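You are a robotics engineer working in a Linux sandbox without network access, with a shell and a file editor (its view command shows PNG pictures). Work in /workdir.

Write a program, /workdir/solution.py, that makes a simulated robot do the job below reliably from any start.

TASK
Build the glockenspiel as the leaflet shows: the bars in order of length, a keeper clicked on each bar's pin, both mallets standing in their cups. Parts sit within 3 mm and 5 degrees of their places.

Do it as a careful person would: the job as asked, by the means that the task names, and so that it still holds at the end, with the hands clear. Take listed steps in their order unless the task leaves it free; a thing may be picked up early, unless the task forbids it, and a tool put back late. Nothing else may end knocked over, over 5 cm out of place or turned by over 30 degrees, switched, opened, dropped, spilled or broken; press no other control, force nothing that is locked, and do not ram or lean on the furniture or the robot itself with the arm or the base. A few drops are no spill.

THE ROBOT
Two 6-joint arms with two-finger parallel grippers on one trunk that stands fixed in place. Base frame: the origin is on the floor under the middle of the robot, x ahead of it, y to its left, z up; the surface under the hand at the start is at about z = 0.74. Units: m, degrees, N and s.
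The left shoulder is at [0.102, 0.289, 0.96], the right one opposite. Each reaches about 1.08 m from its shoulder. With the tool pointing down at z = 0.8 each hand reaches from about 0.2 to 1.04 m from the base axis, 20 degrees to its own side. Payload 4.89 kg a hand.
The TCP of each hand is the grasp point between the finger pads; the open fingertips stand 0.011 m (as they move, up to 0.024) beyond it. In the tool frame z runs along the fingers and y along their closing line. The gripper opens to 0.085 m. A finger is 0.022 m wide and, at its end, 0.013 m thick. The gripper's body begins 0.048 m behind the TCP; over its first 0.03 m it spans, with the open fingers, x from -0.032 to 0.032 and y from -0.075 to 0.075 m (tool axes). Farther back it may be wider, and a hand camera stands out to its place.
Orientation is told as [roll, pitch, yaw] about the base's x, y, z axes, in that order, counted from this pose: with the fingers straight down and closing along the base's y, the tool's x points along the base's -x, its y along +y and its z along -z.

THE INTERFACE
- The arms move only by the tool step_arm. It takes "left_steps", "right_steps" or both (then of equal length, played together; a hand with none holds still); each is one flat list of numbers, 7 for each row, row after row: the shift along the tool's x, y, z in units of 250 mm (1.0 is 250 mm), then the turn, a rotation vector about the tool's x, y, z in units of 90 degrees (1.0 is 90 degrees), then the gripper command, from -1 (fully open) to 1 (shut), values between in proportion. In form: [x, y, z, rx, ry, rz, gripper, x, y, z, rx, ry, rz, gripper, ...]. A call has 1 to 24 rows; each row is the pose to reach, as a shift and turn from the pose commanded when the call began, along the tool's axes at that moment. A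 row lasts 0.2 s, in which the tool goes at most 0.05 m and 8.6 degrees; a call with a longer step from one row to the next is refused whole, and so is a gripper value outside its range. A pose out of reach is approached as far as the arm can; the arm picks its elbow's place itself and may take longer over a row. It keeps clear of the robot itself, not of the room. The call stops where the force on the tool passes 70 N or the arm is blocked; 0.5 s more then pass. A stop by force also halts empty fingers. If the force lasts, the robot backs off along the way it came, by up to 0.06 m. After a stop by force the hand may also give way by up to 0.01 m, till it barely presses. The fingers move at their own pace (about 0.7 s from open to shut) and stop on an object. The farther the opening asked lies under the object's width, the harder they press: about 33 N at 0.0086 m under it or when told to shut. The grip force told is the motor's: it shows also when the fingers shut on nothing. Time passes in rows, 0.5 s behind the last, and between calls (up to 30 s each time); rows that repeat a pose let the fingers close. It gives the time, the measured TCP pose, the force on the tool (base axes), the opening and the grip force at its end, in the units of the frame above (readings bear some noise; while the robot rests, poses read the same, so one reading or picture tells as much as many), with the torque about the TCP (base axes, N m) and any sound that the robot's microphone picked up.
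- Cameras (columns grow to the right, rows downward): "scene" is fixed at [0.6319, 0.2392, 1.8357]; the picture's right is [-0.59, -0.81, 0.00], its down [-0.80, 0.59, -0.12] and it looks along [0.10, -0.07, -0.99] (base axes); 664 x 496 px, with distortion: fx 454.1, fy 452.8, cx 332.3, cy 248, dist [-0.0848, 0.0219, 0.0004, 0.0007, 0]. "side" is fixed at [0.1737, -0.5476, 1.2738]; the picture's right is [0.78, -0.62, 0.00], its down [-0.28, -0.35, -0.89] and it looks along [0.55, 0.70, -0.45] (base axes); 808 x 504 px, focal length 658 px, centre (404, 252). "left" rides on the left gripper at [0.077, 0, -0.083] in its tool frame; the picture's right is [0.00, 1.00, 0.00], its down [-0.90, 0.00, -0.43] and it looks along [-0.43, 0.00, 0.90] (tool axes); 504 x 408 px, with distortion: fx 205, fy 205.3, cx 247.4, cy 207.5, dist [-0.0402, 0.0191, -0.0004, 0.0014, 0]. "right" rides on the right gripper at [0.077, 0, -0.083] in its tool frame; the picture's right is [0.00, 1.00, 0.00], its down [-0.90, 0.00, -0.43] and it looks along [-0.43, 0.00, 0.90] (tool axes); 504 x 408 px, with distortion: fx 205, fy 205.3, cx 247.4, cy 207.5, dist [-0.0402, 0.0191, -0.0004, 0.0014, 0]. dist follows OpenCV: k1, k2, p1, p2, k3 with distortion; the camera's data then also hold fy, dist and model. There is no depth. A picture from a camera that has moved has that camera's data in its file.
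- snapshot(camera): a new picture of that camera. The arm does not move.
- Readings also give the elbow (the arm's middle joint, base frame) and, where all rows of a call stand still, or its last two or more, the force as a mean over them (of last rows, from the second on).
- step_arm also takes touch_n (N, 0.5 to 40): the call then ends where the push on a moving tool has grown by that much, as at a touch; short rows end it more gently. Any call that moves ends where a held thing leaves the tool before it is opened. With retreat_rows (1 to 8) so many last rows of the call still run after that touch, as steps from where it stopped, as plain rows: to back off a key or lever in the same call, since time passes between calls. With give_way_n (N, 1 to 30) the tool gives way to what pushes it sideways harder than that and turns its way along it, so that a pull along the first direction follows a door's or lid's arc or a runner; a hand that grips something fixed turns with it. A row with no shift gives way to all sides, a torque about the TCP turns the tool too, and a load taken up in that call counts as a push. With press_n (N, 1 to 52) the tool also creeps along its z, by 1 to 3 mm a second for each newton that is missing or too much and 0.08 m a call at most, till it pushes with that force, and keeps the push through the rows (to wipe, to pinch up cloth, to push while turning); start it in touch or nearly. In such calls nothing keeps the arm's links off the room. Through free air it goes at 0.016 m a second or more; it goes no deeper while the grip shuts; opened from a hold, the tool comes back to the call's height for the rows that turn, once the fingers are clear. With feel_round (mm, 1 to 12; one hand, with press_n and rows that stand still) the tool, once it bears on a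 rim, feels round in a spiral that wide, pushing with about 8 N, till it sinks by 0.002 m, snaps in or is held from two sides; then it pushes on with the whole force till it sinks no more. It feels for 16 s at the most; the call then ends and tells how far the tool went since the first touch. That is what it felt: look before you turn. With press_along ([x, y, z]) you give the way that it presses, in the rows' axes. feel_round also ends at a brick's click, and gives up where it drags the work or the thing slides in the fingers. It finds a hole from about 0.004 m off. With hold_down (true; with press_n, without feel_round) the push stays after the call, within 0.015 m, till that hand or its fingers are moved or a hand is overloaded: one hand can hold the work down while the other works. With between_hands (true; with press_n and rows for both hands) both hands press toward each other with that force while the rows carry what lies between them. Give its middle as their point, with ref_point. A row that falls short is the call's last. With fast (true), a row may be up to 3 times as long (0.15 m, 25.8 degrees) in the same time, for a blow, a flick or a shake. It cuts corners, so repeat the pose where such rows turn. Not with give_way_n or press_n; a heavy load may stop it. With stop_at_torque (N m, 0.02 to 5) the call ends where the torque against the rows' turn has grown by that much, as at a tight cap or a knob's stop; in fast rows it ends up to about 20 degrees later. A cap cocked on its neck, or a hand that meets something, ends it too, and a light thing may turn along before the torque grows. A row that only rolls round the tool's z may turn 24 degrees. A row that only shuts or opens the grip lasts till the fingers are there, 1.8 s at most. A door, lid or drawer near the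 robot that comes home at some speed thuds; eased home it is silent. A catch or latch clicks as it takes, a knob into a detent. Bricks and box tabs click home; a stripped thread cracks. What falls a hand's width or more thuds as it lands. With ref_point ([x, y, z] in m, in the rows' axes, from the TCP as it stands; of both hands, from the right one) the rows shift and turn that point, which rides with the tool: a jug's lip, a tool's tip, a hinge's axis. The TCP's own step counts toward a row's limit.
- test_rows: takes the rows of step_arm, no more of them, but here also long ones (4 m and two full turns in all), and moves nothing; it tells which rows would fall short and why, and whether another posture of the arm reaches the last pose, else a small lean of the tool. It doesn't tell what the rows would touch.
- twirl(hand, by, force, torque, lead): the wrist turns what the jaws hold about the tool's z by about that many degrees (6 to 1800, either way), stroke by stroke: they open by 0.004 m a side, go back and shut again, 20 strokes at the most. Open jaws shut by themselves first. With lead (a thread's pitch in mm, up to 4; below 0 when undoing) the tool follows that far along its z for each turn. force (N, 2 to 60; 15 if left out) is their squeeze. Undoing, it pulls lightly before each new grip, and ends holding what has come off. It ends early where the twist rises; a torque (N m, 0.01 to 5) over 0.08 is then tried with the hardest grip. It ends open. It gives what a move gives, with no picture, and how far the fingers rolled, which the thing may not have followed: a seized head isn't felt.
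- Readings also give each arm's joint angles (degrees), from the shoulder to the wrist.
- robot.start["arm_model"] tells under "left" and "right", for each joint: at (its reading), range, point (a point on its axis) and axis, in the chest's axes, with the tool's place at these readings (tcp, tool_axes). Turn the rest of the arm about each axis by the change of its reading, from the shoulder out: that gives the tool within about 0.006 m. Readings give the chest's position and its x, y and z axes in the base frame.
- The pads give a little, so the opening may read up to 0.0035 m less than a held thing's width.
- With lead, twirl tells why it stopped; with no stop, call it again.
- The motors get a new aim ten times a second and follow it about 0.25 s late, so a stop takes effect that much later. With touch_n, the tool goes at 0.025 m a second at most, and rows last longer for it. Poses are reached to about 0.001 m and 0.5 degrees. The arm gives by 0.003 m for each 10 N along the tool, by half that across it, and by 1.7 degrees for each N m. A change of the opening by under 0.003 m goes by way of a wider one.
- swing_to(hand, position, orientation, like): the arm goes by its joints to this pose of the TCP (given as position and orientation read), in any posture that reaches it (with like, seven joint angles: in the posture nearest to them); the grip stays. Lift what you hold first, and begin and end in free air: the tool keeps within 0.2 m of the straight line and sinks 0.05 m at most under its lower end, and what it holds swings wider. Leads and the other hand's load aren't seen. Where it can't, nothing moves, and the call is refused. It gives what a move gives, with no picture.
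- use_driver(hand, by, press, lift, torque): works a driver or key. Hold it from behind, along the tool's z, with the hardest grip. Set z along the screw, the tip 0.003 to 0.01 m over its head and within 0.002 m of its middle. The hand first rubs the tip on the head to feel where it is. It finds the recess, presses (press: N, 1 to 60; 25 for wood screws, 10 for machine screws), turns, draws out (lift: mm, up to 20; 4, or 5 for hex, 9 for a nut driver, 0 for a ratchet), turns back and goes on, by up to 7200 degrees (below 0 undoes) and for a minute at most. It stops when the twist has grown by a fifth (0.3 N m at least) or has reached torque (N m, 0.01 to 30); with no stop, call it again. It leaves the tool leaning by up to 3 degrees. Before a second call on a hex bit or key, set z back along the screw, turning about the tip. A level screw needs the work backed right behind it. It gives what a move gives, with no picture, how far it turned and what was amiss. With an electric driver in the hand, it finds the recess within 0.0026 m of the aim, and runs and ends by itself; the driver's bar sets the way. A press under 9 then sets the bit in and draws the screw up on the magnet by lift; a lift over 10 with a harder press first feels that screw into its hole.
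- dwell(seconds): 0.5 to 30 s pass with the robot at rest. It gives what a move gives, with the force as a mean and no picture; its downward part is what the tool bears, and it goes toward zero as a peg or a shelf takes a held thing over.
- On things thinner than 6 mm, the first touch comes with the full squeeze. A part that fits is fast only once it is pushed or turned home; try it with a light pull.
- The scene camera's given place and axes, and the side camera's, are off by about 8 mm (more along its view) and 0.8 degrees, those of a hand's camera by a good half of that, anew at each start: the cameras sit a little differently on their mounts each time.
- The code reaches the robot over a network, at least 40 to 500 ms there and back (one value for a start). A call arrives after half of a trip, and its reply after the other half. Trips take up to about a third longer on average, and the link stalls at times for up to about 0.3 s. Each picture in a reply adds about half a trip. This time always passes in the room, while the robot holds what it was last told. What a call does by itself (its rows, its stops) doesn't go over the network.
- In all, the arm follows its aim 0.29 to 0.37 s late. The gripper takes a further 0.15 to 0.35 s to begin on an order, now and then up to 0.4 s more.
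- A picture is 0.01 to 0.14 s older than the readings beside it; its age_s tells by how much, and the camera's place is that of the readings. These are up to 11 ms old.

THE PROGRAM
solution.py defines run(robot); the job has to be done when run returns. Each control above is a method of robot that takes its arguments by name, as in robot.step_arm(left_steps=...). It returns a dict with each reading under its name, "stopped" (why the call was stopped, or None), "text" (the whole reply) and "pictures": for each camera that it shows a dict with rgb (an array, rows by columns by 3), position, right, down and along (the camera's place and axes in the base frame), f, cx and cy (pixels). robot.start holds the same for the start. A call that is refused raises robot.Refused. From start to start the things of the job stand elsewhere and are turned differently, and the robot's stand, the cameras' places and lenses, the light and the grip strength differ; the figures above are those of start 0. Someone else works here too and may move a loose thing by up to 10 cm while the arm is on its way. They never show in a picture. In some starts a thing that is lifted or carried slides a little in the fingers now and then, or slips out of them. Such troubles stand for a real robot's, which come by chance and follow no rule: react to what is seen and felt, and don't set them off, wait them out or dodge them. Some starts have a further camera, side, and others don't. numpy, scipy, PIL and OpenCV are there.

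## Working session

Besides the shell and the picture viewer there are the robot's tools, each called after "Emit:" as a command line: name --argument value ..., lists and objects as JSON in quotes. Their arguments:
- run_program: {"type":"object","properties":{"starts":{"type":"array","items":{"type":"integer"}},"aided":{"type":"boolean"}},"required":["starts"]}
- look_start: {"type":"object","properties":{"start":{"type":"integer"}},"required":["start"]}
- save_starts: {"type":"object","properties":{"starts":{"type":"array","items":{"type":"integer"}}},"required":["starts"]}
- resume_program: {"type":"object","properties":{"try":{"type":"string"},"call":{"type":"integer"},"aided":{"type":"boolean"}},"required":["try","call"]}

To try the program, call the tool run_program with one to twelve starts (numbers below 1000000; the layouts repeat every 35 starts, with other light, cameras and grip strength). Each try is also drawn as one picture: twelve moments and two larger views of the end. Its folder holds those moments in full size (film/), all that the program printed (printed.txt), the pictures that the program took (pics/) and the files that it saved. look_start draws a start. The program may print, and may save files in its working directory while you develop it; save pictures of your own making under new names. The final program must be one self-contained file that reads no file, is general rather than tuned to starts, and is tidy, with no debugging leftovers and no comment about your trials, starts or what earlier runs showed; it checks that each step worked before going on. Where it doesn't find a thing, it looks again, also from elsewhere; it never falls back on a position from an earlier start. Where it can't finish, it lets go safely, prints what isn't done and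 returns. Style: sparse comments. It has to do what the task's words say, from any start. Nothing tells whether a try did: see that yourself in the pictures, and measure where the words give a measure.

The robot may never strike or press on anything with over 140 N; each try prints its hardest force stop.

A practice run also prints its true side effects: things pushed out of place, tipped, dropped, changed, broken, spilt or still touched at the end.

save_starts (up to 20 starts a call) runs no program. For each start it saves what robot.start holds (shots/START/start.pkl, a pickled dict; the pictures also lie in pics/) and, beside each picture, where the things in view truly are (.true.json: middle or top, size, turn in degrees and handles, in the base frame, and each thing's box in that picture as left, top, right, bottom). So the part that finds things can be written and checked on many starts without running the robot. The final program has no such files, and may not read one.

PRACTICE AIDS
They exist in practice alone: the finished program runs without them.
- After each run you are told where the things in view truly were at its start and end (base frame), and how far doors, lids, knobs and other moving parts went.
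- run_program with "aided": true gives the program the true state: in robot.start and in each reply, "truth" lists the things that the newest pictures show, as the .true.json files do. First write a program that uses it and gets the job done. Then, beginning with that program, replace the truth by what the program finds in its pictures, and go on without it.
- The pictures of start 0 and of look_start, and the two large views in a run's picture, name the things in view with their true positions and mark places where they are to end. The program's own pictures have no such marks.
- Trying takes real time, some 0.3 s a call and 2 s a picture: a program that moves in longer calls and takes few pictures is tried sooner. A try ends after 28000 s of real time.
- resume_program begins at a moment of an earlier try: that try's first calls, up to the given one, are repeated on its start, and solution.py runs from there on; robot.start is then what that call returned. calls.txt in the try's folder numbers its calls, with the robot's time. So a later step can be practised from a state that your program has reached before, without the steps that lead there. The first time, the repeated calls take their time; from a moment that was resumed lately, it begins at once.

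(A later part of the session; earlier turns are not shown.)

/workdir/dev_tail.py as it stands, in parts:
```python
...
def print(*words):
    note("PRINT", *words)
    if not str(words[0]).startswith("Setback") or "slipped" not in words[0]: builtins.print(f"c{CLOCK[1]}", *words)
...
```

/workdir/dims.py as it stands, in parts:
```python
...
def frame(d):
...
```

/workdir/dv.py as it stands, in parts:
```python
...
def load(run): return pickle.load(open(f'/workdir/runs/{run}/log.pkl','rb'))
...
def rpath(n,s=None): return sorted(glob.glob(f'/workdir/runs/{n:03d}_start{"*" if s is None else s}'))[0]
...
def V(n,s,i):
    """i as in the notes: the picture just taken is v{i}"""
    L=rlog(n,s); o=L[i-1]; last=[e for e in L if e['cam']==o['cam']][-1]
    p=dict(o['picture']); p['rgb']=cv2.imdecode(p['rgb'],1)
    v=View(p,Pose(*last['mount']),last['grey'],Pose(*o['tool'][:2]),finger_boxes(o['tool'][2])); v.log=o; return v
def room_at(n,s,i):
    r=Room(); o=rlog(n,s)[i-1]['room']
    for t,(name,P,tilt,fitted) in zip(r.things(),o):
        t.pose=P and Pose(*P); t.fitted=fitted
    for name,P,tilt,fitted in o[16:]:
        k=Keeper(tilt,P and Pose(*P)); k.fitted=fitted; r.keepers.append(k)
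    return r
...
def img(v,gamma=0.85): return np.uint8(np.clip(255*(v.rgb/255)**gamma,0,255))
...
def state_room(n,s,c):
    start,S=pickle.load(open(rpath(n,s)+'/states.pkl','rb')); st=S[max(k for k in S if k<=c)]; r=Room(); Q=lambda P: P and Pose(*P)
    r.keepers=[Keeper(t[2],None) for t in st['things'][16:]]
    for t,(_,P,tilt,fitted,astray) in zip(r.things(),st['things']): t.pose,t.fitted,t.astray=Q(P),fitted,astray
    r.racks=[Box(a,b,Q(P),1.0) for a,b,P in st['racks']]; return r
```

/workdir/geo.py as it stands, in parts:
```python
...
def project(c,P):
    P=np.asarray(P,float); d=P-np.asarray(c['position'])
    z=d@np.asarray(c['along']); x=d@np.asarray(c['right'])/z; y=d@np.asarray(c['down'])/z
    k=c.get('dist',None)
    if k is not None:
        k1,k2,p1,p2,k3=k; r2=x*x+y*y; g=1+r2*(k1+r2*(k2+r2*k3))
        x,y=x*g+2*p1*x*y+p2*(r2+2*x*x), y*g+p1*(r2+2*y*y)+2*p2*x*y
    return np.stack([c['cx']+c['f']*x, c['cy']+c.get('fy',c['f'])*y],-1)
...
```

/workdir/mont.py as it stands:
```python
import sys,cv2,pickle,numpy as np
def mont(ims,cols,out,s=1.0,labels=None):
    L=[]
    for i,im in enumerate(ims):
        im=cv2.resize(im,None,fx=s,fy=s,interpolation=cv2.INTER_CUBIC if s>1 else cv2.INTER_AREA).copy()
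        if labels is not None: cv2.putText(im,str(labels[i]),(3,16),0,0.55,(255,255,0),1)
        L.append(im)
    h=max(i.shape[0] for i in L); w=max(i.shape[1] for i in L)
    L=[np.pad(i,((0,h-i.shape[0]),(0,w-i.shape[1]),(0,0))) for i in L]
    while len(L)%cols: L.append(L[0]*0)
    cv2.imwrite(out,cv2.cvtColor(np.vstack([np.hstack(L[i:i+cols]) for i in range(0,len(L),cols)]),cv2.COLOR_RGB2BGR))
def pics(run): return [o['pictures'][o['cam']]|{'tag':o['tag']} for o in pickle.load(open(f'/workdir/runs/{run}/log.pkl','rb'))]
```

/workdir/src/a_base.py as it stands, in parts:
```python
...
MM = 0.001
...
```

Emit:
run_program --starts '[4,5,10,11,12,13,14,15,18,19]' --aided true

```text
start 4: the program ran to its end; ended at 684 s after 383 calls; force stops 0; side effects: none; picture: runs/027_start4/film.png
truly, at the start (base frame, m): glockenspiel frame middle [0.655, 0.171, 0.772], turned -90.0 degrees; red felt rail middle [0.767, 0.147, 0.767], turned 82.0 degrees; green felt rail middle [0.833, 0.175, 0.762], turned -90.0 degrees; red note bar middle [0.66, -0.179, 0.764], turned -90.0 degrees; orange note bar middle [0.66, -0.065, 0.764], turned -90.0 degrees; yellow note bar middle [0.66, -0.236, 0.764], turned -90.0 degrees; green note bar middle [0.66, -0.122, 0.764], turned -90.0 degrees; teal note bar middle [0.838, -0.122, 0.764], turned -90.0 degrees; blue note bar middle [0.838, -0.236, 0.764], turned -90.0 degrees; purple note bar middle [0.838, -0.065, 0.764], turned -90.0 degrees; white note bar middle [0.838, -0.179, 0.764], turned -90.0 degrees; mallet middle [0.741, -0.297, 0.767], turned -90.0 degrees; mallet middle [0.741, -0.347, 0.767], turned -90.0 degrees; bar keeper middle [0.902, 0.112, 0.758], turned -151.0 degrees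; bar keeper middle [0.964, 0.359, 0.746], turned 107.0 degrees; bar keeper middle [1.002, 0.25, 0.746], turned 5.0 degrees
truly, at the end (base frame, m): glockenspiel frame middle [0.655, 0.171, 0.772], turned -90.0 degrees; red felt rail middle [0.695, 0.189, 0.797], turned 87.0 degrees; green felt rail middle [0.615, 0.189, 0.792], turned -87.0 degrees; red note bar middle [0.655, 0.304, 0.799], turned -90.0 degrees; orange note bar middle [0.655, 0.272, 0.799], turned -90.0 degrees; yellow note bar middle [0.654, 0.239, 0.799], turned -90.0 degrees; green note bar middle [0.654, 0.206, 0.799], turned -90.0 degrees; teal note bar middle [0.654, 0.173, 0.799], turned -90.0 degrees; blue note bar middle [0.654, 0.139, 0.799], turned -90.0 degrees; purple note bar middle [0.654, 0.107, 0.799], turned -90.0 degrees; white note bar middle [0.654, 0.074, 0.799], turned -90.0 degrees; mallet middle [0.684, 0.009, 0.862], turned -64.0 degrees; mallet middle [0.625, 0.008, 0.862], turned -65.0 degrees; bar keeper middle [0.701, 0.305, 0.81], turned -61.0 degrees; bar keeper middle [0.688, 0.074, 0.81], turned -88.0 degrees; bar keeper middle [0.69, 0.107, 0.81], turned 95.0 degrees
c383 The glockenspiel is built.

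start 5: the program ran to its end; ended at 693 s after 390 calls; force stops 0; side effects: none; picture: runs/027_start5/film.png
truly, at the start (base frame, m): glockenspiel frame middle [0.655, 0.221, 0.772], turned -90.0 degrees; red felt rail middle [0.78, 0.225, 0.767], turned -90.0 degrees; green felt rail middle [0.833, 0.225, 0.762], turned -90.0 degrees; red note bar middle [0.66, -0.129, 0.764], turned -90.0 degrees; orange note bar middle [0.66, -0.015, 0.764], turned -90.0 degrees; yellow note bar middle [0.66, -0.186, 0.764], turned -90.0 degrees; green note bar middle [0.66, -0.072, 0.764], turned -90.0 degrees; teal note bar middle [0.838, -0.072, 0.764], turned -90.0 degrees; blue note bar middle [0.838, -0.186, 0.764], turned -90.0 degrees; purple note bar middle [0.838, -0.015, 0.764], turned -90.0 degrees; white note bar middle [0.838, -0.129, 0.764], turned -90.0 degrees; mallet middle [0.741, -0.247, 0.767], turned -90.0 degrees; mallet middle [0.741, -0.297, 0.767], turned -90.0 degrees; bar keeper middle [0.958, 0.394, 0.746], turned -58.0 degrees; bar keeper middle [0.892, 0.385, 0.758], turned -78.0 degrees; bar keeper middle [1.015, 0.336, 0.746], turned -121.0 degrees
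truly, at the end (base frame, m): glockenspiel frame middle [0.655, 0.221, 0.772], turned -90.0 degrees; red felt rail middle [0.695, 0.239, 0.797], turned -94.0 degrees; green felt rail middle [0.615, 0.239, 0.792], turned -87.0 degrees; red note bar middle [0.656, 0.355, 0.799], turned -90.0 degrees; orange note bar middle [0.656, 0.323, 0.799], turned -90.0 degrees; yellow note bar middle [0.656, 0.289, 0.799], turned -89.0 degrees; green note bar middle [0.654, 0.256, 0.799], turned -90.0 degrees; teal note bar middle [0.656, 0.223, 0.799], turned -90.0 degrees; blue note bar middle [0.655, 0.19, 0.799], turned -90.0 degrees; purple note bar middle [0.655, 0.157, 0.799], turned -90.0 degrees; white note bar middle [0.656, 0.123, 0.799], turned -90.0 degrees; mallet middle [0.685, 0.058, 0.862], turned -64.0 degrees; mallet middle [0.625, 0.059, 0.862], turned -40.0 degrees; bar keeper middle [0.69, 0.157, 0.81], turned -43.0 degrees; bar keeper middle [0.698, 0.289, 0.81], turned -6.0 degrees; bar keeper middle [0.692, 0.19, 0.81], turned -31.0 degrees
c390 The glockenspiel is built.

start 10: the program ran to its end; ended at 709 s after 375 calls; force stops 0; side effects: none; picture: runs/027_start10/film.png
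truly, at the start (base frame, m): glockenspiel frame middle [0.655, 0.171, 0.772], turned -90.0 degrees; red felt rail middle [0.78, 0.175, 0.767], turned -90.0 degrees; green felt rail middle [0.833, 0.175, 0.762], turned -90.0 degrees; red note bar middle [0.66, -0.179, 0.764], turned -90.0 degrees; orange note bar middle [0.66, -0.065, 0.764], turned -90.0 degrees; yellow note bar middle [0.66, -0.236, 0.764], turned -90.0 degrees; green note bar middle [0.66, -0.122, 0.764], turned -90.0 degrees; teal note bar middle [0.838, -0.122, 0.764], turned -90.0 degrees; blue note bar middle [0.838, -0.236, 0.764], turned -90.0 degrees; purple note bar middle [0.838, -0.065, 0.764], turned -90.0 degrees; white note bar middle [0.838, -0.179, 0.764], turned -90.0 degrees; mallet middle [0.741, -0.297, 0.767], turned -90.0 degrees; mallet middle [0.741, -0.347, 0.767], turned -90.0 degrees; bar keeper middle [0.878, 0.288, 0.758], turned 28.0 degrees; bar keeper middle [0.937, 0.114, 0.746], turned -52.0 degrees; bar keeper middle [1.003, 0.358, 0.746], turned -131.0 degrees
truly, at the end (base frame, m): glockenspiel frame middle [0.655, 0.17, 0.772], turned -90.0 degrees; red felt rail middle [0.695, 0.189, 0.797], turned -94.0 degrees; green felt rail middle [0.615, 0.189, 0.792], turned -87.0 degrees; red note bar middle [0.655, 0.304, 0.799], turned -90.0 degrees; orange note bar middle [0.655, 0.272, 0.799], turned -90.0 degrees; yellow note bar middle [0.656, 0.238, 0.799], turned -90.0 degrees; green note bar middle [0.655, 0.205, 0.799], turned -90.0 degrees; teal note bar middle [0.654, 0.172, 0.799], turned -90.0 degrees; blue note bar middle [0.654, 0.14, 0.799], turned -90.0 degrees; purple note bar middle [0.654, 0.106, 0.799], turned -90.0 degrees; white note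 bar middle [0.655, 0.073, 0.799], turned -90.0 degrees; mallet middle [0.685, 0.008, 0.862], turned -65.0 degrees; mallet middle [0.624, 0.009, 0.862], turned -40.0 degrees; bar keeper middle [0.702, 0.304, 0.81], turned 118.0 degrees; bar keeper middle [0.696, 0.205, 0.81], turned 53.0 degrees; bar keeper middle [0.687, 0.073, 0.81], turned -101.0 degrees
c375 The glockenspiel is built.

start 11: the program ran to its end; ended at 1935 s after 1006 calls; force stops 0; side effects: none; picture: runs/027_start11/film.png
truly, at the start (base frame, m): glockenspiel frame middle [0.655, 0.271, 0.772], turned -90.0 degrees; red felt rail middle [0.78, 0.275, 0.767], turned -90.0 degrees; green felt rail middle [0.833, 0.275, 0.762], turned -90.0 degrees; red note bar middle [0.66, -0.079, 0.764], turned -90.0 degrees; orange note bar middle [0.66, 0.035, 0.764], turned -90.0 degrees; yellow note bar middle [0.66, -0.136, 0.764], turned -90.0 degrees; green note bar middle [0.66, -0.022, 0.764], turned -90.0 degrees; teal note bar middle [0.838, -0.022, 0.764], turned -90.0 degrees; blue note bar middle [0.838, -0.136, 0.764], turned -90.0 degrees; purple note bar middle [0.838, 0.035, 0.764], turned -90.0 degrees; white note bar middle [0.838, -0.079, 0.764], turned -90.0 degrees; mallet middle [0.741, -0.197, 0.767], turned -90.0 degrees; mallet middle [0.741, -0.247, 0.767], turned -90.0 degrees; bar keeper middle [0.985, 0.367, 0.746], turned -34.0 degrees; bar keeper middle [0.903, 0.152, 0.758], turned 168.0 degrees; bar keeper middle [0.932, -0.02, 0.746], turned 65.0 degrees
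truly, at the end (base frame, m): glockenspiel frame middle [0.655, 0.271, 0.772], turned -90.0 degrees; red felt rail middle [0.694, 0.291, 0.797], turned -93.0 degrees; green felt rail middle [0.615, 0.291, 0.792], turned -87.0 degrees; red note bar middle [0.655, 0.406, 0.799], turned -90.0 degrees; orange note bar middle [0.655, 0.373, 0.799], turned -91.0 degrees; yellow note bar middle [0.655, 0.34, 0.799], turned -90.0 degrees; green note bar middle [0.655, 0.307, 0.799], turned -90.0 degrees; teal note bar middle [0.654, 0.275, 0.799], turned -90.0 degrees; blue note bar middle [0.655, 0.241, 0.799], turned -90.0 degrees; purple note bar middle [0.654, 0.207, 0.799], turned -91.0 degrees; white note bar middle [0.654, 0.175, 0.799], turned -90.0 degrees; mallet middle [0.625, 0.109, 0.862], turned -64.0 degrees; mallet middle [0.685, 0.109, 0.862], turned -65.0 degrees; bar keeper middle [0.689, 0.208, 0.81], turned 57.0 degrees; bar keeper middle [0.695, 0.307, 0.81], turned -102.0 degrees; bar keeper middle [0.691, 0.241, 0.81], turned 170.0 degrees
c313 Setback: no hand gets at a keeper.
c317 Setback: no hand gets at a keeper.
c339 Setback: no hand gets at a keeper.
c377 Setback: no hand gets at a keeper.
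c460 Setback: no hand gets at a keeper.
c514 Setback: no hand gets at a keeper.
c590 Setback: no hand gets at a keeper.
c645 Setback: no hand gets at a keeper.
c746 Setback: no hand gets at a keeper.
c815 Setback: no hand gets at a keeper.
c898 Setback: no hand gets at a keeper.
c965 Setback: no hand gets at a keeper.
c1006 Not done: click a keeper on the white bar.

start 12: the program ran to its end; ended at 791 s after 425 calls; force stops 0; side effects: none; picture: runs/027_start12/film.png
truly, at the start (base frame, m): glockenspiel frame middle [0.705, 0.371, 0.772], turned -90.0 degrees; red felt rail middle [0.83, 0.375, 0.767], turned -90.0 degrees; green felt rail middle [0.883, 0.375, 0.762], turned -90.0 degrees; red note bar middle [0.71, 0.021, 0.764], turned -90.0 degrees; orange note bar middle [0.71, 0.135, 0.764], turned -90.0 degrees; yellow note bar middle [0.71, -0.036, 0.764], turned -90.0 degrees; green note bar middle [0.71, 0.078, 0.764], turned -90.0 degrees; teal note bar middle [0.888, 0.078, 0.764], turned -90.0 degrees; blue note bar middle [0.888, -0.036, 0.764], turned -90.0 degrees; purple note bar middle [0.888, 0.135, 0.764], turned -90.0 degrees; white note bar middle [0.888, 0.021, 0.764], turned -90.0 degrees; mallet middle [0.791, -0.097, 0.767], turned -90.0 degrees; mallet middle [0.791, -0.147, 0.767], turned -90.0 degrees; bar keeper middle [0.958, 0.548, 0.758], turned 88.0 degrees; bar keeper middle [0.979, 0.249, 0.746], turned -69.0 degrees; bar keeper middle [0.953, 0.191, 0.758], turned 47.0 degrees
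truly, at the end (base frame, m): glockenspiel frame middle [0.705, 0.371, 0.772], turned -90.0 degrees; red felt rail middle [0.746, 0.389, 0.797], turned -93.0 degrees; green felt rail middle [0.666, 0.389, 0.792], turned -87.0 degrees; red note bar middle [0.706, 0.505, 0.799], turned -90.0 degrees; orange note bar middle [0.706, 0.472, 0.799], turned -90.0 degrees; yellow note bar middle [0.705, 0.439, 0.799], turned -90.0 degrees; green note bar middle [0.705, 0.406, 0.799], turned -89.0 degrees; teal note bar middle [0.706, 0.373, 0.799], turned -90.0 degrees; blue note bar middle [0.705, 0.341, 0.799], turned -90.0 degrees; purple note bar middle [0.705, 0.307, 0.799], turned -90.0 degrees; white note bar middle [0.706, 0.274, 0.799], turned -90.0 degrees; mallet middle [0.735, 0.209, 0.862], turned -100.0 degrees; mallet middle [0.675, 0.208, 0.862], turned -40.0 degrees; bar keeper middle [0.739, 0.274, 0.81], turned -109.0 degrees; bar keeper middle [0.749, 0.439, 0.81], turned 21.0 degrees; bar keeper middle [0.751, 0.472, 0.81], turned 137.0 degrees
c425 The glockenspiel is built.

start 13: the program ran to its end; ended at 2127 s after 1027 calls; force stops 0; side effects: none; picture: runs/027_start13/film.png
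truly, at the start (base frame, m): glockenspiel frame middle [0.655, 0.271, 0.772], turned -90.0 degrees; red felt rail middle [0.78, 0.275, 0.767], turned -90.0 degrees; green felt rail middle [0.833, 0.275, 0.762], turned -90.0 degrees; red note bar middle [0.66, -0.079, 0.764], turned -90.0 degrees; orange note bar middle [0.66, 0.035, 0.764], turned -90.0 degrees; yellow note bar middle [0.66, -0.136, 0.764], turned -90.0 degrees; green note bar middle [0.66, -0.022, 0.764], turned -90.0 degrees; teal note bar middle [0.838, -0.022, 0.764], turned -90.0 degrees; blue note bar middle [0.838, -0.136, 0.764], turned -90.0 degrees; purple note bar middle [0.838, 0.035, 0.764], turned -90.0 degrees; white note bar middle [0.838, -0.079, 0.764], turned -90.0 degrees; mallet middle [0.741, -0.197, 0.767], turned -90.0 degrees; mallet middle [0.741, -0.247, 0.767], turned -90.0 degrees; bar keeper middle [0.891, 0.354, 0.758], turned 88.0 degrees; bar keeper middle [1.002, 0.336, 0.746], turned -173.0 degrees; bar keeper middle [0.952, 0.413, 0.746], turned -169.0 degrees
truly, at the end (base frame, m): glockenspiel frame middle [0.655, 0.271, 0.772], turned -90.0 degrees; red felt rail middle [0.695, 0.289, 0.797], turned -94.0 degrees; green felt rail middle [0.615, 0.289, 0.792], turned -87.0 degrees; red note bar middle [0.657, 0.406, 0.799], turned -90.0 degrees; orange note bar middle [0.657, 0.372, 0.799], turned -90.0 degrees; yellow note bar middle [0.656, 0.339, 0.799], turned -90.0 degrees; green note bar middle [0.656, 0.305, 0.799], turned -90.0 degrees; teal note bar middle [0.656, 0.272, 0.799], turned -90.0 degrees; blue note bar middle [0.655, 0.24, 0.799], turned -90.0 degrees; purple note bar middle [0.655, 0.207, 0.799], turned -90.0 degrees; white note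 bar middle [0.655, 0.174, 0.799], turned -90.0 degrees; mallet middle [0.686, 0.108, 0.862], turned -64.0 degrees; mallet middle [0.625, 0.109, 0.862], turned -40.0 degrees; bar keeper middle [0.701, 0.371, 0.81], turned 177.0 degrees; bar keeper middle [0.698, 0.338, 0.81], turned -69.0 degrees; bar keeper middle [0.694, 0.272, 0.81], turned -79.0 degrees
c285 Setback: no hand gets at a keeper.
c325 Setback: no hand gets at a keeper.
c348 Setback: no hand gets at a keeper.
c454 Setback: no hand gets at a keeper.
c509 Setback: no hand gets at a keeper.
c596 Setback: no hand gets at a keeper.
c660 Setback: no hand gets at a keeper.
c687 Setback: no hand gets at a keeper.
c773 Setback: no hand gets at a keeper.
c847 Setback: no hand gets at a keeper.
c928 Setback: no hand gets at a keeper.
c960 Setback: no hand gets at a keeper.
c987 Setback: no hand gets at a keeper.
c1027 Not done: click a keeper on the white bar.

start 14: the program ran to its end; ended at 2691 s after 1134 calls; force stops 0; side effects: none; picture: runs/027_start14/film.png
truly, at the start (base frame, m): glockenspiel frame middle [0.655, 0.271, 0.772], turned -90.0 degrees; red felt rail middle [0.78, 0.275, 0.767], turned -90.0 degrees; green felt rail middle [0.833, 0.275, 0.762], turned -90.0 degrees; red note bar middle [0.66, -0.079, 0.764], turned -90.0 degrees; orange note bar middle [0.66, 0.035, 0.764], turned -90.0 degrees; yellow note bar middle [0.66, -0.136, 0.764], turned -90.0 degrees; green note bar middle [0.66, -0.022, 0.764], turned -90.0 degrees; teal note bar middle [0.838, -0.022, 0.764], turned -90.0 degrees; blue note bar middle [0.838, -0.136, 0.764], turned -90.0 degrees; purple note bar middle [0.838, 0.035, 0.764], turned -90.0 degrees; white note bar middle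 [0.838, -0.079, 0.764], turned -90.0 degrees; mallet middle [0.741, -0.197, 0.767], turned -90.0 degrees; mallet middle [0.741, -0.247, 0.767], turned -90.0 degrees; bar keeper middle [0.751, 0.217, 0.758], turned 139.0 degrees; bar keeper middle [0.935, 0.19, 0.746], turned -105.0 degrees; bar keeper middle [0.899, 0.28, 0.758], turned -5.0 degrees
truly, at the end (base frame, m): glockenspiel frame middle [0.655, 0.269, 0.772], turned -90.0 degrees; red felt rail middle [0.695, 0.287, 0.797], turned -94.0 degrees; green felt rail middle [0.615, 0.288, 0.792], turned -87.0 degrees; red note bar middle [0.656, 0.403, 0.799], turned -91.0 degrees; orange note bar middle [0.656, 0.37, 0.799], turned -90.0 degrees; yellow note bar middle [0.655, 0.338, 0.799], turned -91.0 degrees; green note bar middle [0.655, 0.304, 0.799], turned -91.0 degrees; teal note bar middle [0.655, 0.272, 0.799], turned -91.0 degrees; blue note bar middle [0.654, 0.237, 0.799], turned -91.0 degrees; purple note bar middle [0.654, 0.205, 0.799], turned -91.0 degrees; white note bar middle [0.653, 0.173, 0.799], turned -91.0 degrees; mallet middle [0.684, 0.107, 0.862], turned -66.0 degrees; mallet middle [0.623, 0.107, 0.862], turned -63.0 degrees; bar keeper middle [0.703, 0.402, 0.81], turned -130.0 degrees; bar keeper middle [0.696, 0.303, 0.81], turned -15.0 degrees; bar keeper middle [0.694, 0.27, 0.81], turned 83.0 degrees
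c290 Setback: no hand gets at a keeper.
c348 Setback: no hand gets at a keeper.
c370 Setback: no hand gets at a keeper.
c472 Setback: no hand gets at a keeper.
c516 Setback: no hand gets at a keeper.
c595 Setback: no hand gets at a keeper.
c657 Setback: no hand gets at a keeper.
c747 Setback: no hand gets at a keeper.
c802 Setback: no hand gets at a keeper.
c879 Setback: no hand gets at a keeper.
c928 Setback: no hand gets at a keeper.
c1030 Setback: no hand gets at a keeper.
c1074 Setback: no hand gets at a keeper.
c1134 Not done: click a keeper on the white bar.

start 15: the program ran to its end; ended at 1891 s after 919 calls; force stops 0; side effects: none; picture: runs/027_start15/film.png
truly, at the start (base frame, m): glockenspiel frame middle [0.655, 0.321, 0.772], turned -90.0 degrees; red felt rail middle [0.78, 0.325, 0.767], turned -90.0 degrees; green felt rail middle [0.833, 0.325, 0.762], turned -90.0 degrees; red note bar middle [0.66, -0.029, 0.764], turned -90.0 degrees; orange note bar middle [0.66, 0.085, 0.764], turned -90.0 degrees; yellow note bar middle [0.66, -0.086, 0.764], turned -90.0 degrees; green note bar middle [0.66, 0.028, 0.764], turned -90.0 degrees; teal note bar middle [0.838, 0.028, 0.764], turned -90.0 degrees; blue note bar middle [0.838, -0.086, 0.764], turned -90.0 degrees; purple note bar middle [0.838, 0.085, 0.764], turned -90.0 degrees; white note bar middle [0.838, -0.029, 0.764], turned -90.0 degrees; mallet middle [0.741, -0.147, 0.767], turned -90.0 degrees; mallet middle [0.741, -0.197, 0.767], turned -90.0 degrees; bar keeper middle [0.926, 0.503, 0.746], turned -138.0 degrees; bar keeper middle [0.966, 0.486, 0.746], turned 11.0 degrees; bar keeper middle [0.941, 0.208, 0.746], turned -153.0 degrees
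truly, at the end (base frame, m): glockenspiel frame middle [0.655, 0.321, 0.772], turned -90.0 degrees; red felt rail middle [0.695, 0.339, 0.797], turned -93.0 degrees; green felt rail middle [0.615, 0.34, 0.792], turned -87.0 degrees; red note bar middle [0.656, 0.455, 0.799], turned -91.0 degrees; orange note bar middle [0.655, 0.422, 0.799], turned -90.0 degrees; yellow note bar middle [0.655, 0.389, 0.799], turned -90.0 degrees; green note bar middle [0.655, 0.356, 0.799], turned -90.0 degrees; teal note bar middle [0.656, 0.323, 0.799], turned -90.0 degrees; blue note bar middle [0.655, 0.29, 0.799], turned -91.0 degrees; purple note bar middle [0.655, 0.256, 0.799], turned -90.0 degrees; white note bar middle [0.655, 0.224, 0.799], turned -90.0 degrees; mallet middle [0.625, 0.159, 0.862], turned -65.0 degrees; mallet middle [0.685, 0.158, 0.862], turned -64.0 degrees; bar keeper middle [0.926, 0.503, 0.746], turned -138.0 degrees; bar keeper middle [0.691, 0.257, 0.81], turned 160.0 degrees; bar keeper middle [0.7, 0.422, 0.81], turned -63.0 degrees
c338 Setback: no hand gets at a keeper.
c360 Setback: no hand gets at a keeper.
c387 Setback: no hand gets at a keeper.
c476 Setback: no hand gets at a keeper.
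c491 Setback: no hand gets at a keeper.
c546 Setback: no hand gets at a keeper.
c616 Setback: no hand gets at a keeper.
c669 Setback: no hand gets at a keeper.
c701 Setback: no hand gets at a keeper.
c727 Setback: no hand gets at a keeper.
c758 Setback: no hand gets at a keeper.
c812 Setback: no hand gets at a keeper.
c879 Setback: no hand gets at a keeper.
c919 Not done: click a keeper on the white bar.

start 18: the program ran to its end; ended at 2624 s after 1128 calls; force stops 0; side effects: none; picture: runs/027_start18/film.png
truly, at the start (base frame, m): glockenspiel frame middle [0.642, 0.248, 0.772], turned -90.0 degrees; red felt rail middle [0.78, 0.225, 0.767], turned -90.0 degrees; green felt rail middle [0.833, 0.225, 0.762], turned -90.0 degrees; red note bar middle [0.66, -0.129, 0.764], turned -90.0 degrees; orange note bar middle [0.66, -0.015, 0.764], turned -90.0 degrees; yellow note bar middle [0.66, -0.186, 0.764], turned -90.0 degrees; green note bar middle [0.66, -0.072, 0.764], turned -90.0 degrees; teal note bar middle [0.838, -0.072, 0.764], turned -90.0 degrees; blue note bar middle [0.838, -0.186, 0.764], turned -90.0 degrees; purple note bar middle [0.838, -0.015, 0.764], turned -90.0 degrees; white note bar middle [0.838, -0.129, 0.764], turned -90.0 degrees; mallet middle [0.741, -0.247, 0.767], turned -90.0 degrees; mallet middle [0.741, -0.297, 0.767], turned -90.0 degrees; bar keeper middle [0.959, 0.355, 0.746], turned -89.0 degrees; bar keeper middle [0.929, 0.347, 0.746], turned -90.0 degrees; bar keeper middle [0.731, 0.132, 0.758], turned 170.0 degrees
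truly, at the end (base frame, m): glockenspiel frame middle [0.642, 0.248, 0.772], turned -90.0 degrees; red felt rail middle [0.681, 0.267, 0.797], turned -93.0 degrees; green felt rail middle [0.602, 0.267, 0.792], turned -86.0 degrees; red note bar middle [0.641, 0.382, 0.799], turned -90.0 degrees; orange note bar middle [0.64, 0.35, 0.799], turned -90.0 degrees; yellow note bar middle [0.641, 0.317, 0.799], turned -90.0 degrees; green note bar middle [0.641, 0.283, 0.799], turned -90.0 degrees; teal note bar middle [0.641, 0.25, 0.799], turned -89.0 degrees; blue note bar middle [0.642, 0.218, 0.799], turned -90.0 degrees; purple note bar middle [0.642, 0.184, 0.799], turned -89.0 degrees; white note bar middle [0.641, 0.152, 0.799], turned -89.0 degrees; mallet middle [0.674, 0.085, 0.862], turned -64.0 degrees; mallet middle [0.613, 0.086, 0.862], turned -40.0 degrees; bar keeper middle [0.677, 0.185, 0.81], turned 1.0 degrees; bar keeper middle [0.679, 0.218, 0.81], turned -122.0 degrees; bar keeper middle [0.686, 0.35, 0.81], turned -100.0 degrees
c37 Setback: the red rail is not where it was.
c375 Setback: no hand gets at a keeper.
c380 Setback: no hand gets at a keeper.
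c402 Setback: no hand gets at a keeper.
c501 Setback: no hand gets at a keeper.
c546 Setback: no hand gets at a keeper.
c628 Setback: no hand gets at a keeper.
c679 Setback: no hand gets at a keeper.
c761 Setback: no hand gets at a keeper.
c821 Setback: no hand gets at a keeper.
c900 Setback: no hand gets at a keeper.
c959 Setback: no hand gets at a keeper.
c1049 Setback: no hand gets at a keeper.
c1128 Not done: click a keeper on the white bar.

start 19: the program ran to its end; ended at 874 s after 453 calls; force stops 0; side effects: none; picture: runs/027_start19/film.png
truly, at the start (base frame, m): glockenspiel frame middle [0.655, 0.271, 0.772], turned -90.0 degrees; red felt rail middle [0.78, 0.275, 0.767], turned -90.0 degrees; green felt rail middle [0.823, 0.254, 0.762], turned 87.0 degrees; red note bar middle [0.66, -0.079, 0.764], turned -90.0 degrees; orange note bar middle [0.66, 0.035, 0.764], turned -90.0 degrees; yellow note bar middle [0.66, -0.136, 0.764], turned -90.0 degrees; green note bar middle [0.66, -0.022, 0.764], turned -90.0 degrees; teal note bar middle [0.838, -0.022, 0.764], turned -90.0 degrees; blue note bar middle [0.838, -0.136, 0.764], turned -90.0 degrees; purple note bar middle [0.838, 0.035, 0.764], turned -90.0 degrees; white note bar middle [0.838, -0.079, 0.764], turned -90.0 degrees; mallet middle [0.741, -0.197, 0.767], turned -90.0 degrees; mallet middle [0.741, -0.247, 0.767], turned -90.0 degrees; bar keeper middle [0.947, 0.378, 0.746], turned -66.0 degrees; bar keeper middle [0.935, 0.148, 0.746], turned 176.0 degrees; bar keeper middle [0.922, 0.18, 0.746], turned 97.0 degrees
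truly, at the end (base frame, m): glockenspiel frame middle [0.655, 0.27, 0.772], turned -90.0 degrees; red felt rail middle [0.696, 0.289, 0.797], turned -94.0 degrees; green felt rail middle [0.615, 0.289, 0.792], turned 93.0 degrees; red note bar middle [0.657, 0.404, 0.799], turned -90.0 degrees; orange note bar middle [0.657, 0.372, 0.799], turned -90.0 degrees; yellow note bar middle [0.657, 0.338, 0.799], turned -90.0 degrees; green note bar middle [0.656, 0.305, 0.799], turned -90.0 degrees; teal note bar middle [0.656, 0.272, 0.799], turned -89.0 degrees; blue note bar middle [0.657, 0.239, 0.799], turned -90.0 degrees; purple note bar middle [0.657, 0.207, 0.799], turned -90.0 degrees; white note bar middle [0.657, 0.173, 0.799], turned -89.0 degrees; mallet middle [0.685, 0.108, 0.862], turned -68.0 degrees; mallet middle [0.625, 0.109, 0.862], turned -40.0 degrees; bar keeper middle [0.689, 0.173, 0.81], turned 24.0 degrees; bar keeper middle [0.693, 0.239, 0.81], turned -94.0 degrees; bar keeper middle [0.695, 0.272, 0.81], turned -169.0 degrees
c278 Setback: a keeper did not click.
c453 The glockenspiel is built.
```

```bash
cd /workdir && for s in 11 13 14 15 18; do echo "== $s"; grep -B1 "no hand gets" runs/027_start$s/notes.txt | grep "keeper True" | cut -c1-150 | head -4; done; cat > t13.py <<'EOF'
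from dv import *
ims=[]
for s in (11,13,14,15,18):
    L=open(rpath(27,s)+'/notes.txt').read().splitlines()
    k=[i for i,l in enumerate(L) if 'no hand gets' in l][-1]
    w=L[k-1].split(); n=int(w[2][1:]); c=int(w[0][1:])
    r=state_room(27,s,c); loose=[k for k in r.keepers if not k.fitted]
    print(s,'frame',r.frame.pose,'mat',r.mat.pose,'leaflet',r.leaflet.pose,'basket',r.basket.pose,[(k.pose,k.tilt) for k in loose])
    ims.append(img(V(27,s,n)))
mont(ims,3,'my/a.png',1)
EOF
python3 t13.py
```

```text
== 11
c313 t538 v82 keeper True <[819.9 483.7 746. ] [0. 0. 0.]> [[0.73 180 0] [0.53 0 0] [0.5 90 43] [0.47 90 -140]] 0.8615
c317 t546 v84 keeper True <[819.8 483.6 746. ] [0. 0. 0.]> [[0.67 180 0] [0.5 90 41] [0.49 90 -140] [0.47 0 0]] 0.8308
c339 t585 v94 keeper True <[819.8 483.7 746. ] [0. 0. 0.]> [[0.72 180 0] [0.52 0 0] [0.48 90 -143] [0.48 90 38]] 0.8538
c377 t669 v110 keeper True <[713.4 413.3 770.6] [-89.4   0.    0. ]> [[0.46 90 -89] [0.36 90 44] [0.23 45 81] [0.2 90 89]] 0.5714
== 13
c285 t518 v74 keeper True <[923.5 441.5 746.5] [18.1  0.   0. ]> [[0.85 90 18] [0.84 90 16] [0.68 90 -164] [0.5 45 1]] 0.9216
c325 t598 v84 keeper True <[923.3 441.2 746.5] [16.4  0.   0. ]> [[0.82 90 16] [0.8 90 18] [0.61 90 -165] [0.45 90 -154]] 0.9483
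c348 t642 v94 keeper True <[923.4 441.4 746.5] [17.2  0.   0. ]> [[0.78 90 17] [0.77 90 19] [0.59 90 -165] [0.47 90 -153]] 0.9322
c454 t884 v140 keeper True <[923.5 441.3 746.5] [15.7  0.   0. ]> [[0.75 90 16] [0.71 90 17] [0.59 90 -163] [0.58 90 -161]] 0.8456
== 14
c290 t607 v76 keeper True <[927.1 461.2 746. ] [0. 0. 0.]> [[0.86 0 0] [0.69 180 0] [0.53 90 47] [0.52 90 -47]] 0.9508
c348 t756 v92 keeper True <[926.8 461.3 746. ] [0. 0. 0.]> [[0.85 0 0] [0.68 180 0] [0.53 90 -46] [0.48 90 48]] 0.95
c370 t815 v102 keeper True <[926.9 461.3 746. ] [0. 0. 0.]> [[0.81 0 0] [0.66 180 0] [0.55 90 49] [0.52 90 -45]] 0.9508
c472 t1058 v148 keeper True <[926.9 461.4 746. ] [0. 0. 0.]> [[0.84 0 0] [0.64 180 0] [0.5 90 -93] [0.48 90 85]] 0.9444
== 15
c338 t656 v90 keeper True <[926.5 501.4 746. ] [0. 0. 0.]> [[0.65 0 0] [0.57 180 0] [0.52 90 -85] [0.42 90 90]] 0.8763
c360 t706 v96 keeper True <[926.8 501.4 746. ] [0. 0. 0.]> [[0.72 0 0] [0.55 90 -46] [0.53 90 48] [0.52 180 0]] 0.9531
c387 t765 v108 keeper True <[926.7 501.3 746. ] [0. 0. 0.]> [[0.76 0 0] [0.56 90 -45] [0.55 180 0] [0.52 90 45]] 0.9524
c476 t953 v148 keeper True <[ 802.  -146.6  749.1] [0. 0. 0.]> [[0.45 180 0] [0.39 0 0] [0.28 135 177] [0.23 90 46]] 0.5742
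== 18
c375 t817 v96 keeper True <[925.  416.2 746. ] [0. 0. 0.]> [[0.82 0 0] [0.62 180 0] [0.56 90 -46] [0.49 90 135]] 0.9455
c380 t833 v98 keeper True <[925.  416.3 746. ] [0. 0. 0.]> [[0.78 0 0] [0.58 180 0] [0.52 90 55] [0.49 45 -115]] 0.9492
c402 t889 v108 keeper True <[925.1 416.3 746. ] [0. 0. 0.]> [[0.79 0 0] [0.59 180 0] [0.54 90 -44] [0.49 90 76]] 0.9474
c501 t1126 v152 keeper True <[924.9 416.2 746. ] [0. 0. 0.]> [[0.71 0 0] [0.51 180 0] [0.48 45 -170] [0.45 90 1]] 0.8276
11 frame <[654.3 291.5 752.7] [0.1 0.  0. ]> mat <[739.4  96.3 752. ] [-0.  0.  0.]> leaflet <[997.8  87.6 740. ] [3.5 0.  0. ]> basket <[784.  643.2 740. ] [0.2 0.  0. ]> [(<[819.8 483.7 746. ] [0. 0. 0.]>, 180)]
13 frame <[654.5 290.7 752.5] [-0.1  0.   0. ]> mat <[739.6  95.5 752. ] [0. 0. 0.]> leaflet <[988.9  88.9 740. ] [1.7 0.  0. ]> basket <[784.3 642.8 740. ] [0. 0. 0.]> [(<[923.4 441.2 746.5] [17.1  0.   0. ]>, 90)]
14 frame <[654.5 287.6 752.2] [-0.5  0.   0. ]> mat <[739.   94.4 752. ] [0. 0. 0.]> leaflet <[972.5 122.  740. ] [-2.2  0.   0. ]> basket <[783.7 643.  740. ] [-0.  0.  0.]> [(<[926.8 461.3 746. ] [0. 0. 0.]>, 0)]
15 frame <[656.1 338.6 752.5] [-0.2  0.   0. ]> mat <[740.4 143.4 752. ] [-0.  0.  0.]> leaflet <[999.7 151.8 740. ] [7.2 0.  0. ]> basket <[786.1 692.1 740. ] [-0.  0.  0.]> [(<[926.4 501.4 746. ] [0. 0. 0.]>, 0)]
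18 frame <[643.2 267.5 752.9] [0.4 0.  0. ]> mat <[740.7  45.1 752. ] [-0.1  0.   0. ]> leaflet <[990.7  -3.1 740. ] [-0.4  0.   0. ]> basket <[787.7 594.5 740. ] [-0.1  0.   0. ]> [(<[924.9 416.  746. ] [0. 0. 0.]>, 0)]
```

View /workdir/my/a.png

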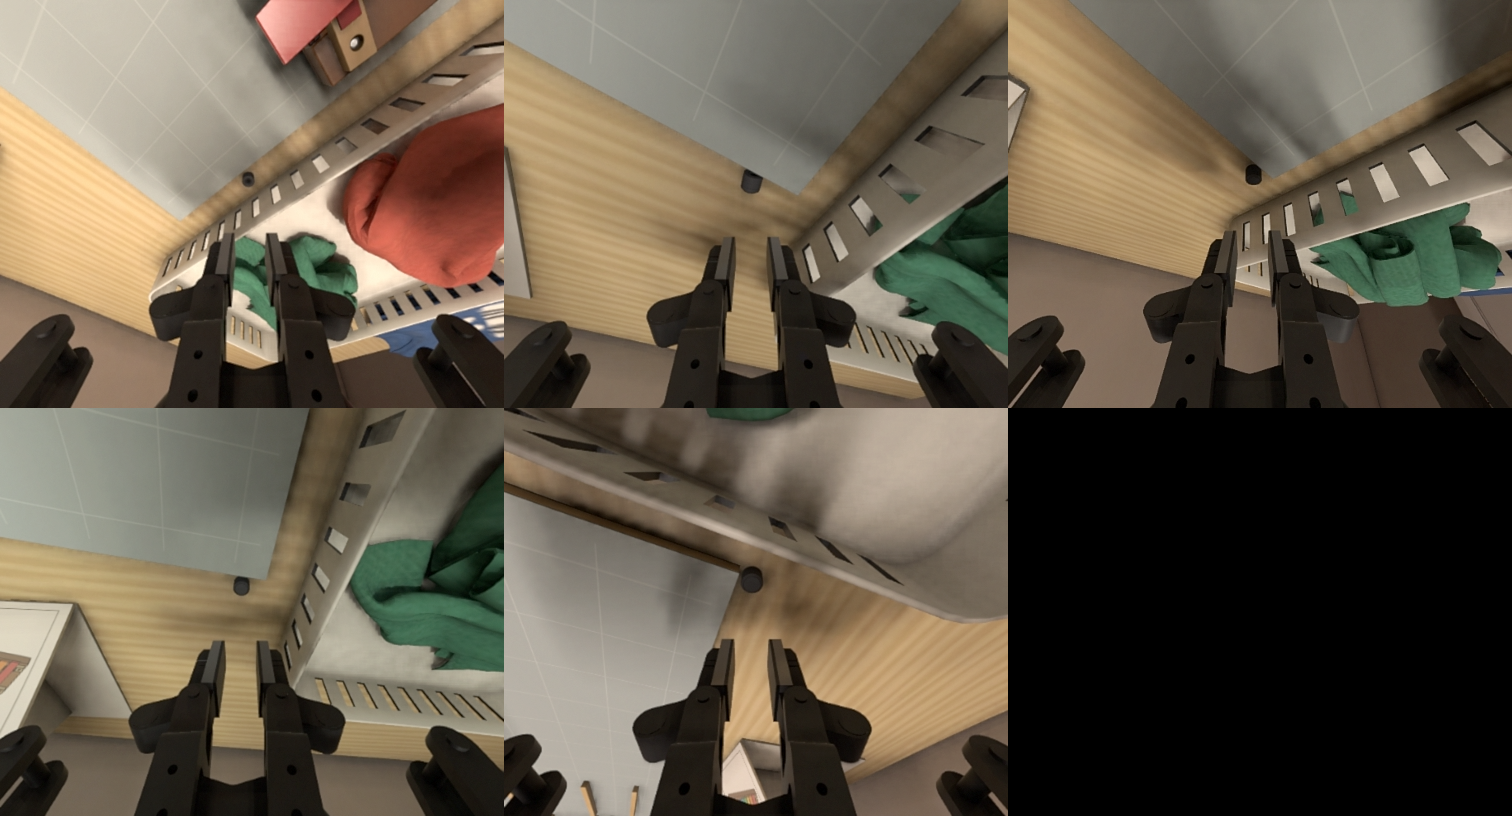

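```bash
cd /workdir && ls shots | tr '\n' ' '; ls shots/11 shots/11/pics; python3 - <<'EOF'
import json,glob
for f in glob.glob('shots/11/pics/*.true.json'):
    t=json.load(open(f)); print(f, len(t) if isinstance(t,list) else t.keys())
    L=t if isinstance(t,list) else t[list(t)[0]]
    print([(x['name'],x.get('middle')) for x in L if 'keeper' in x['name'] or 'basket' in x['name']])
print(L[0])
EOF
```

```text
0 1 10 11 12 13 14 15 16 17 18 19 2 20 21 22 23 24 25 26 27 28 29 3 30 31 32 33 34 4 5 6 7 8 9 shots/11:
pics
start.pkl

shots/11/pics:
000_left.json
000_left.png
000_left.true.json
000_right.json
000_right.png
000_right.true.json
000_scene.json
000_scene.png
000_scene.true.json
000_side.json
000_side.png
000_side.true.json
shots/11/pics/000_side.true.json dict_keys(['time_s', 'things'])Traceback (most recent call last):
  File "<stdin>", line 5, in <module>
TypeError: 'float' object is not iterable
```

```bash
cd /workdir && cat > t13.py <<'EOF'
from dv import *
ims=[]
for s,n in ((13,74),(14,76),(15,90),(18,96),(11,82),(11,81)):
    v=V(27,s,n); r=room_at(27,s,n); B=r.basket.pose
    im=cv2.resize(img(v),None,fx=1.5,fy=1.5,interpolation=cv2.INTER_CUBIC)
    for (x,y,z),c in (((223,144,61),(0,255,0)),((205,126,0),(255,0,0)),((195,116,0),(0,0,255))):
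        P=np.array([[a,-y,z] for a in np.linspace(-x,x,60)]+[[x,a,z] for a in np.linspace(-y,y,40)])*MM
        for p in v.project(B(P)): cv2.circle(im,tuple(int(a) for a in (p+0.5)*1.5),1,c,-1)
    ims.append(im)
mont(ims,3,'my/a.png',0.8)
EOF
python3 t13.py
```

```text
(no output)
```

View /workdir/my/a.png

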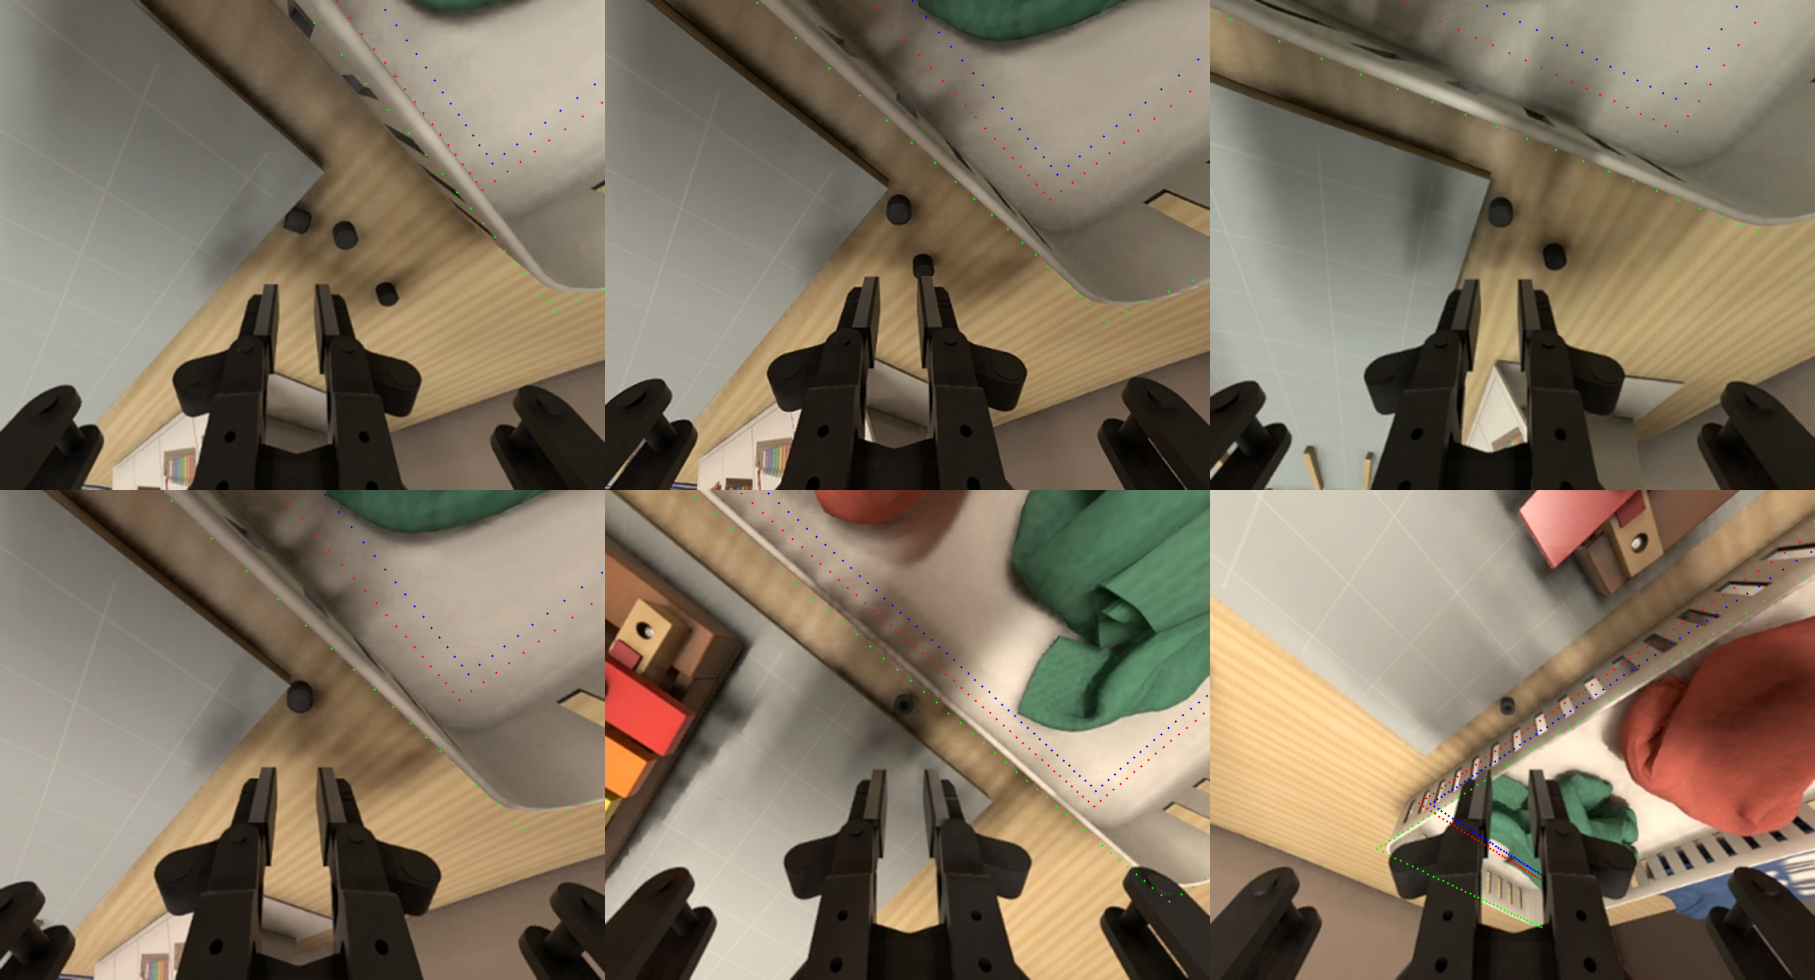

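```bash
cd /workdir && python3 - <<'EOF'
import json,glob,numpy as np,cv2
im=np.full((800,700,3),255,np.uint8)
px=lambda x,y:(int(100+(x-0.55)*1000),int(700-(y+0.2)*1000))
cv2.rectangle(im,px(0.565,-0.28),px(0.915,0.47),(150,150,150),1); cv2.rectangle(im,px(0.56,0.499),px(1.008,0.6),(0,0,0),1); cv2.rectangle(im,px(0.589,0.09),px(0.721,0.452),(120,60,0),1)
for s in range(35):
    K=[]
    for f in glob.glob(f'shots/{s}/pics/*.true.json'):
        L=json.load(open(f))['things']
        for x in L:
            if 'keeper' in x['name'] and x['middle'] not in K: K.append(x['middle'])
            if x['name'].startswith('red note'): R=x['middle']
    K=np.array(K)-[R[0]-0.66,R[1]+0.079,0]
    print(s,len(K),end='; ')
    for k in K: cv2.circle(im,px(*k[:2]),6,(255,0,0) if k[2]>0.75 else (0,0,255),1)
print([x for x in L if 'keeper' in x['name']][:1])
cv2.imwrite('my/a.png',im[:,:,::-1])
EOF
```

```text
Traceback (most recent call last):
  File "<stdin>", line 11, in <module>
KeyError: 'middle'
```

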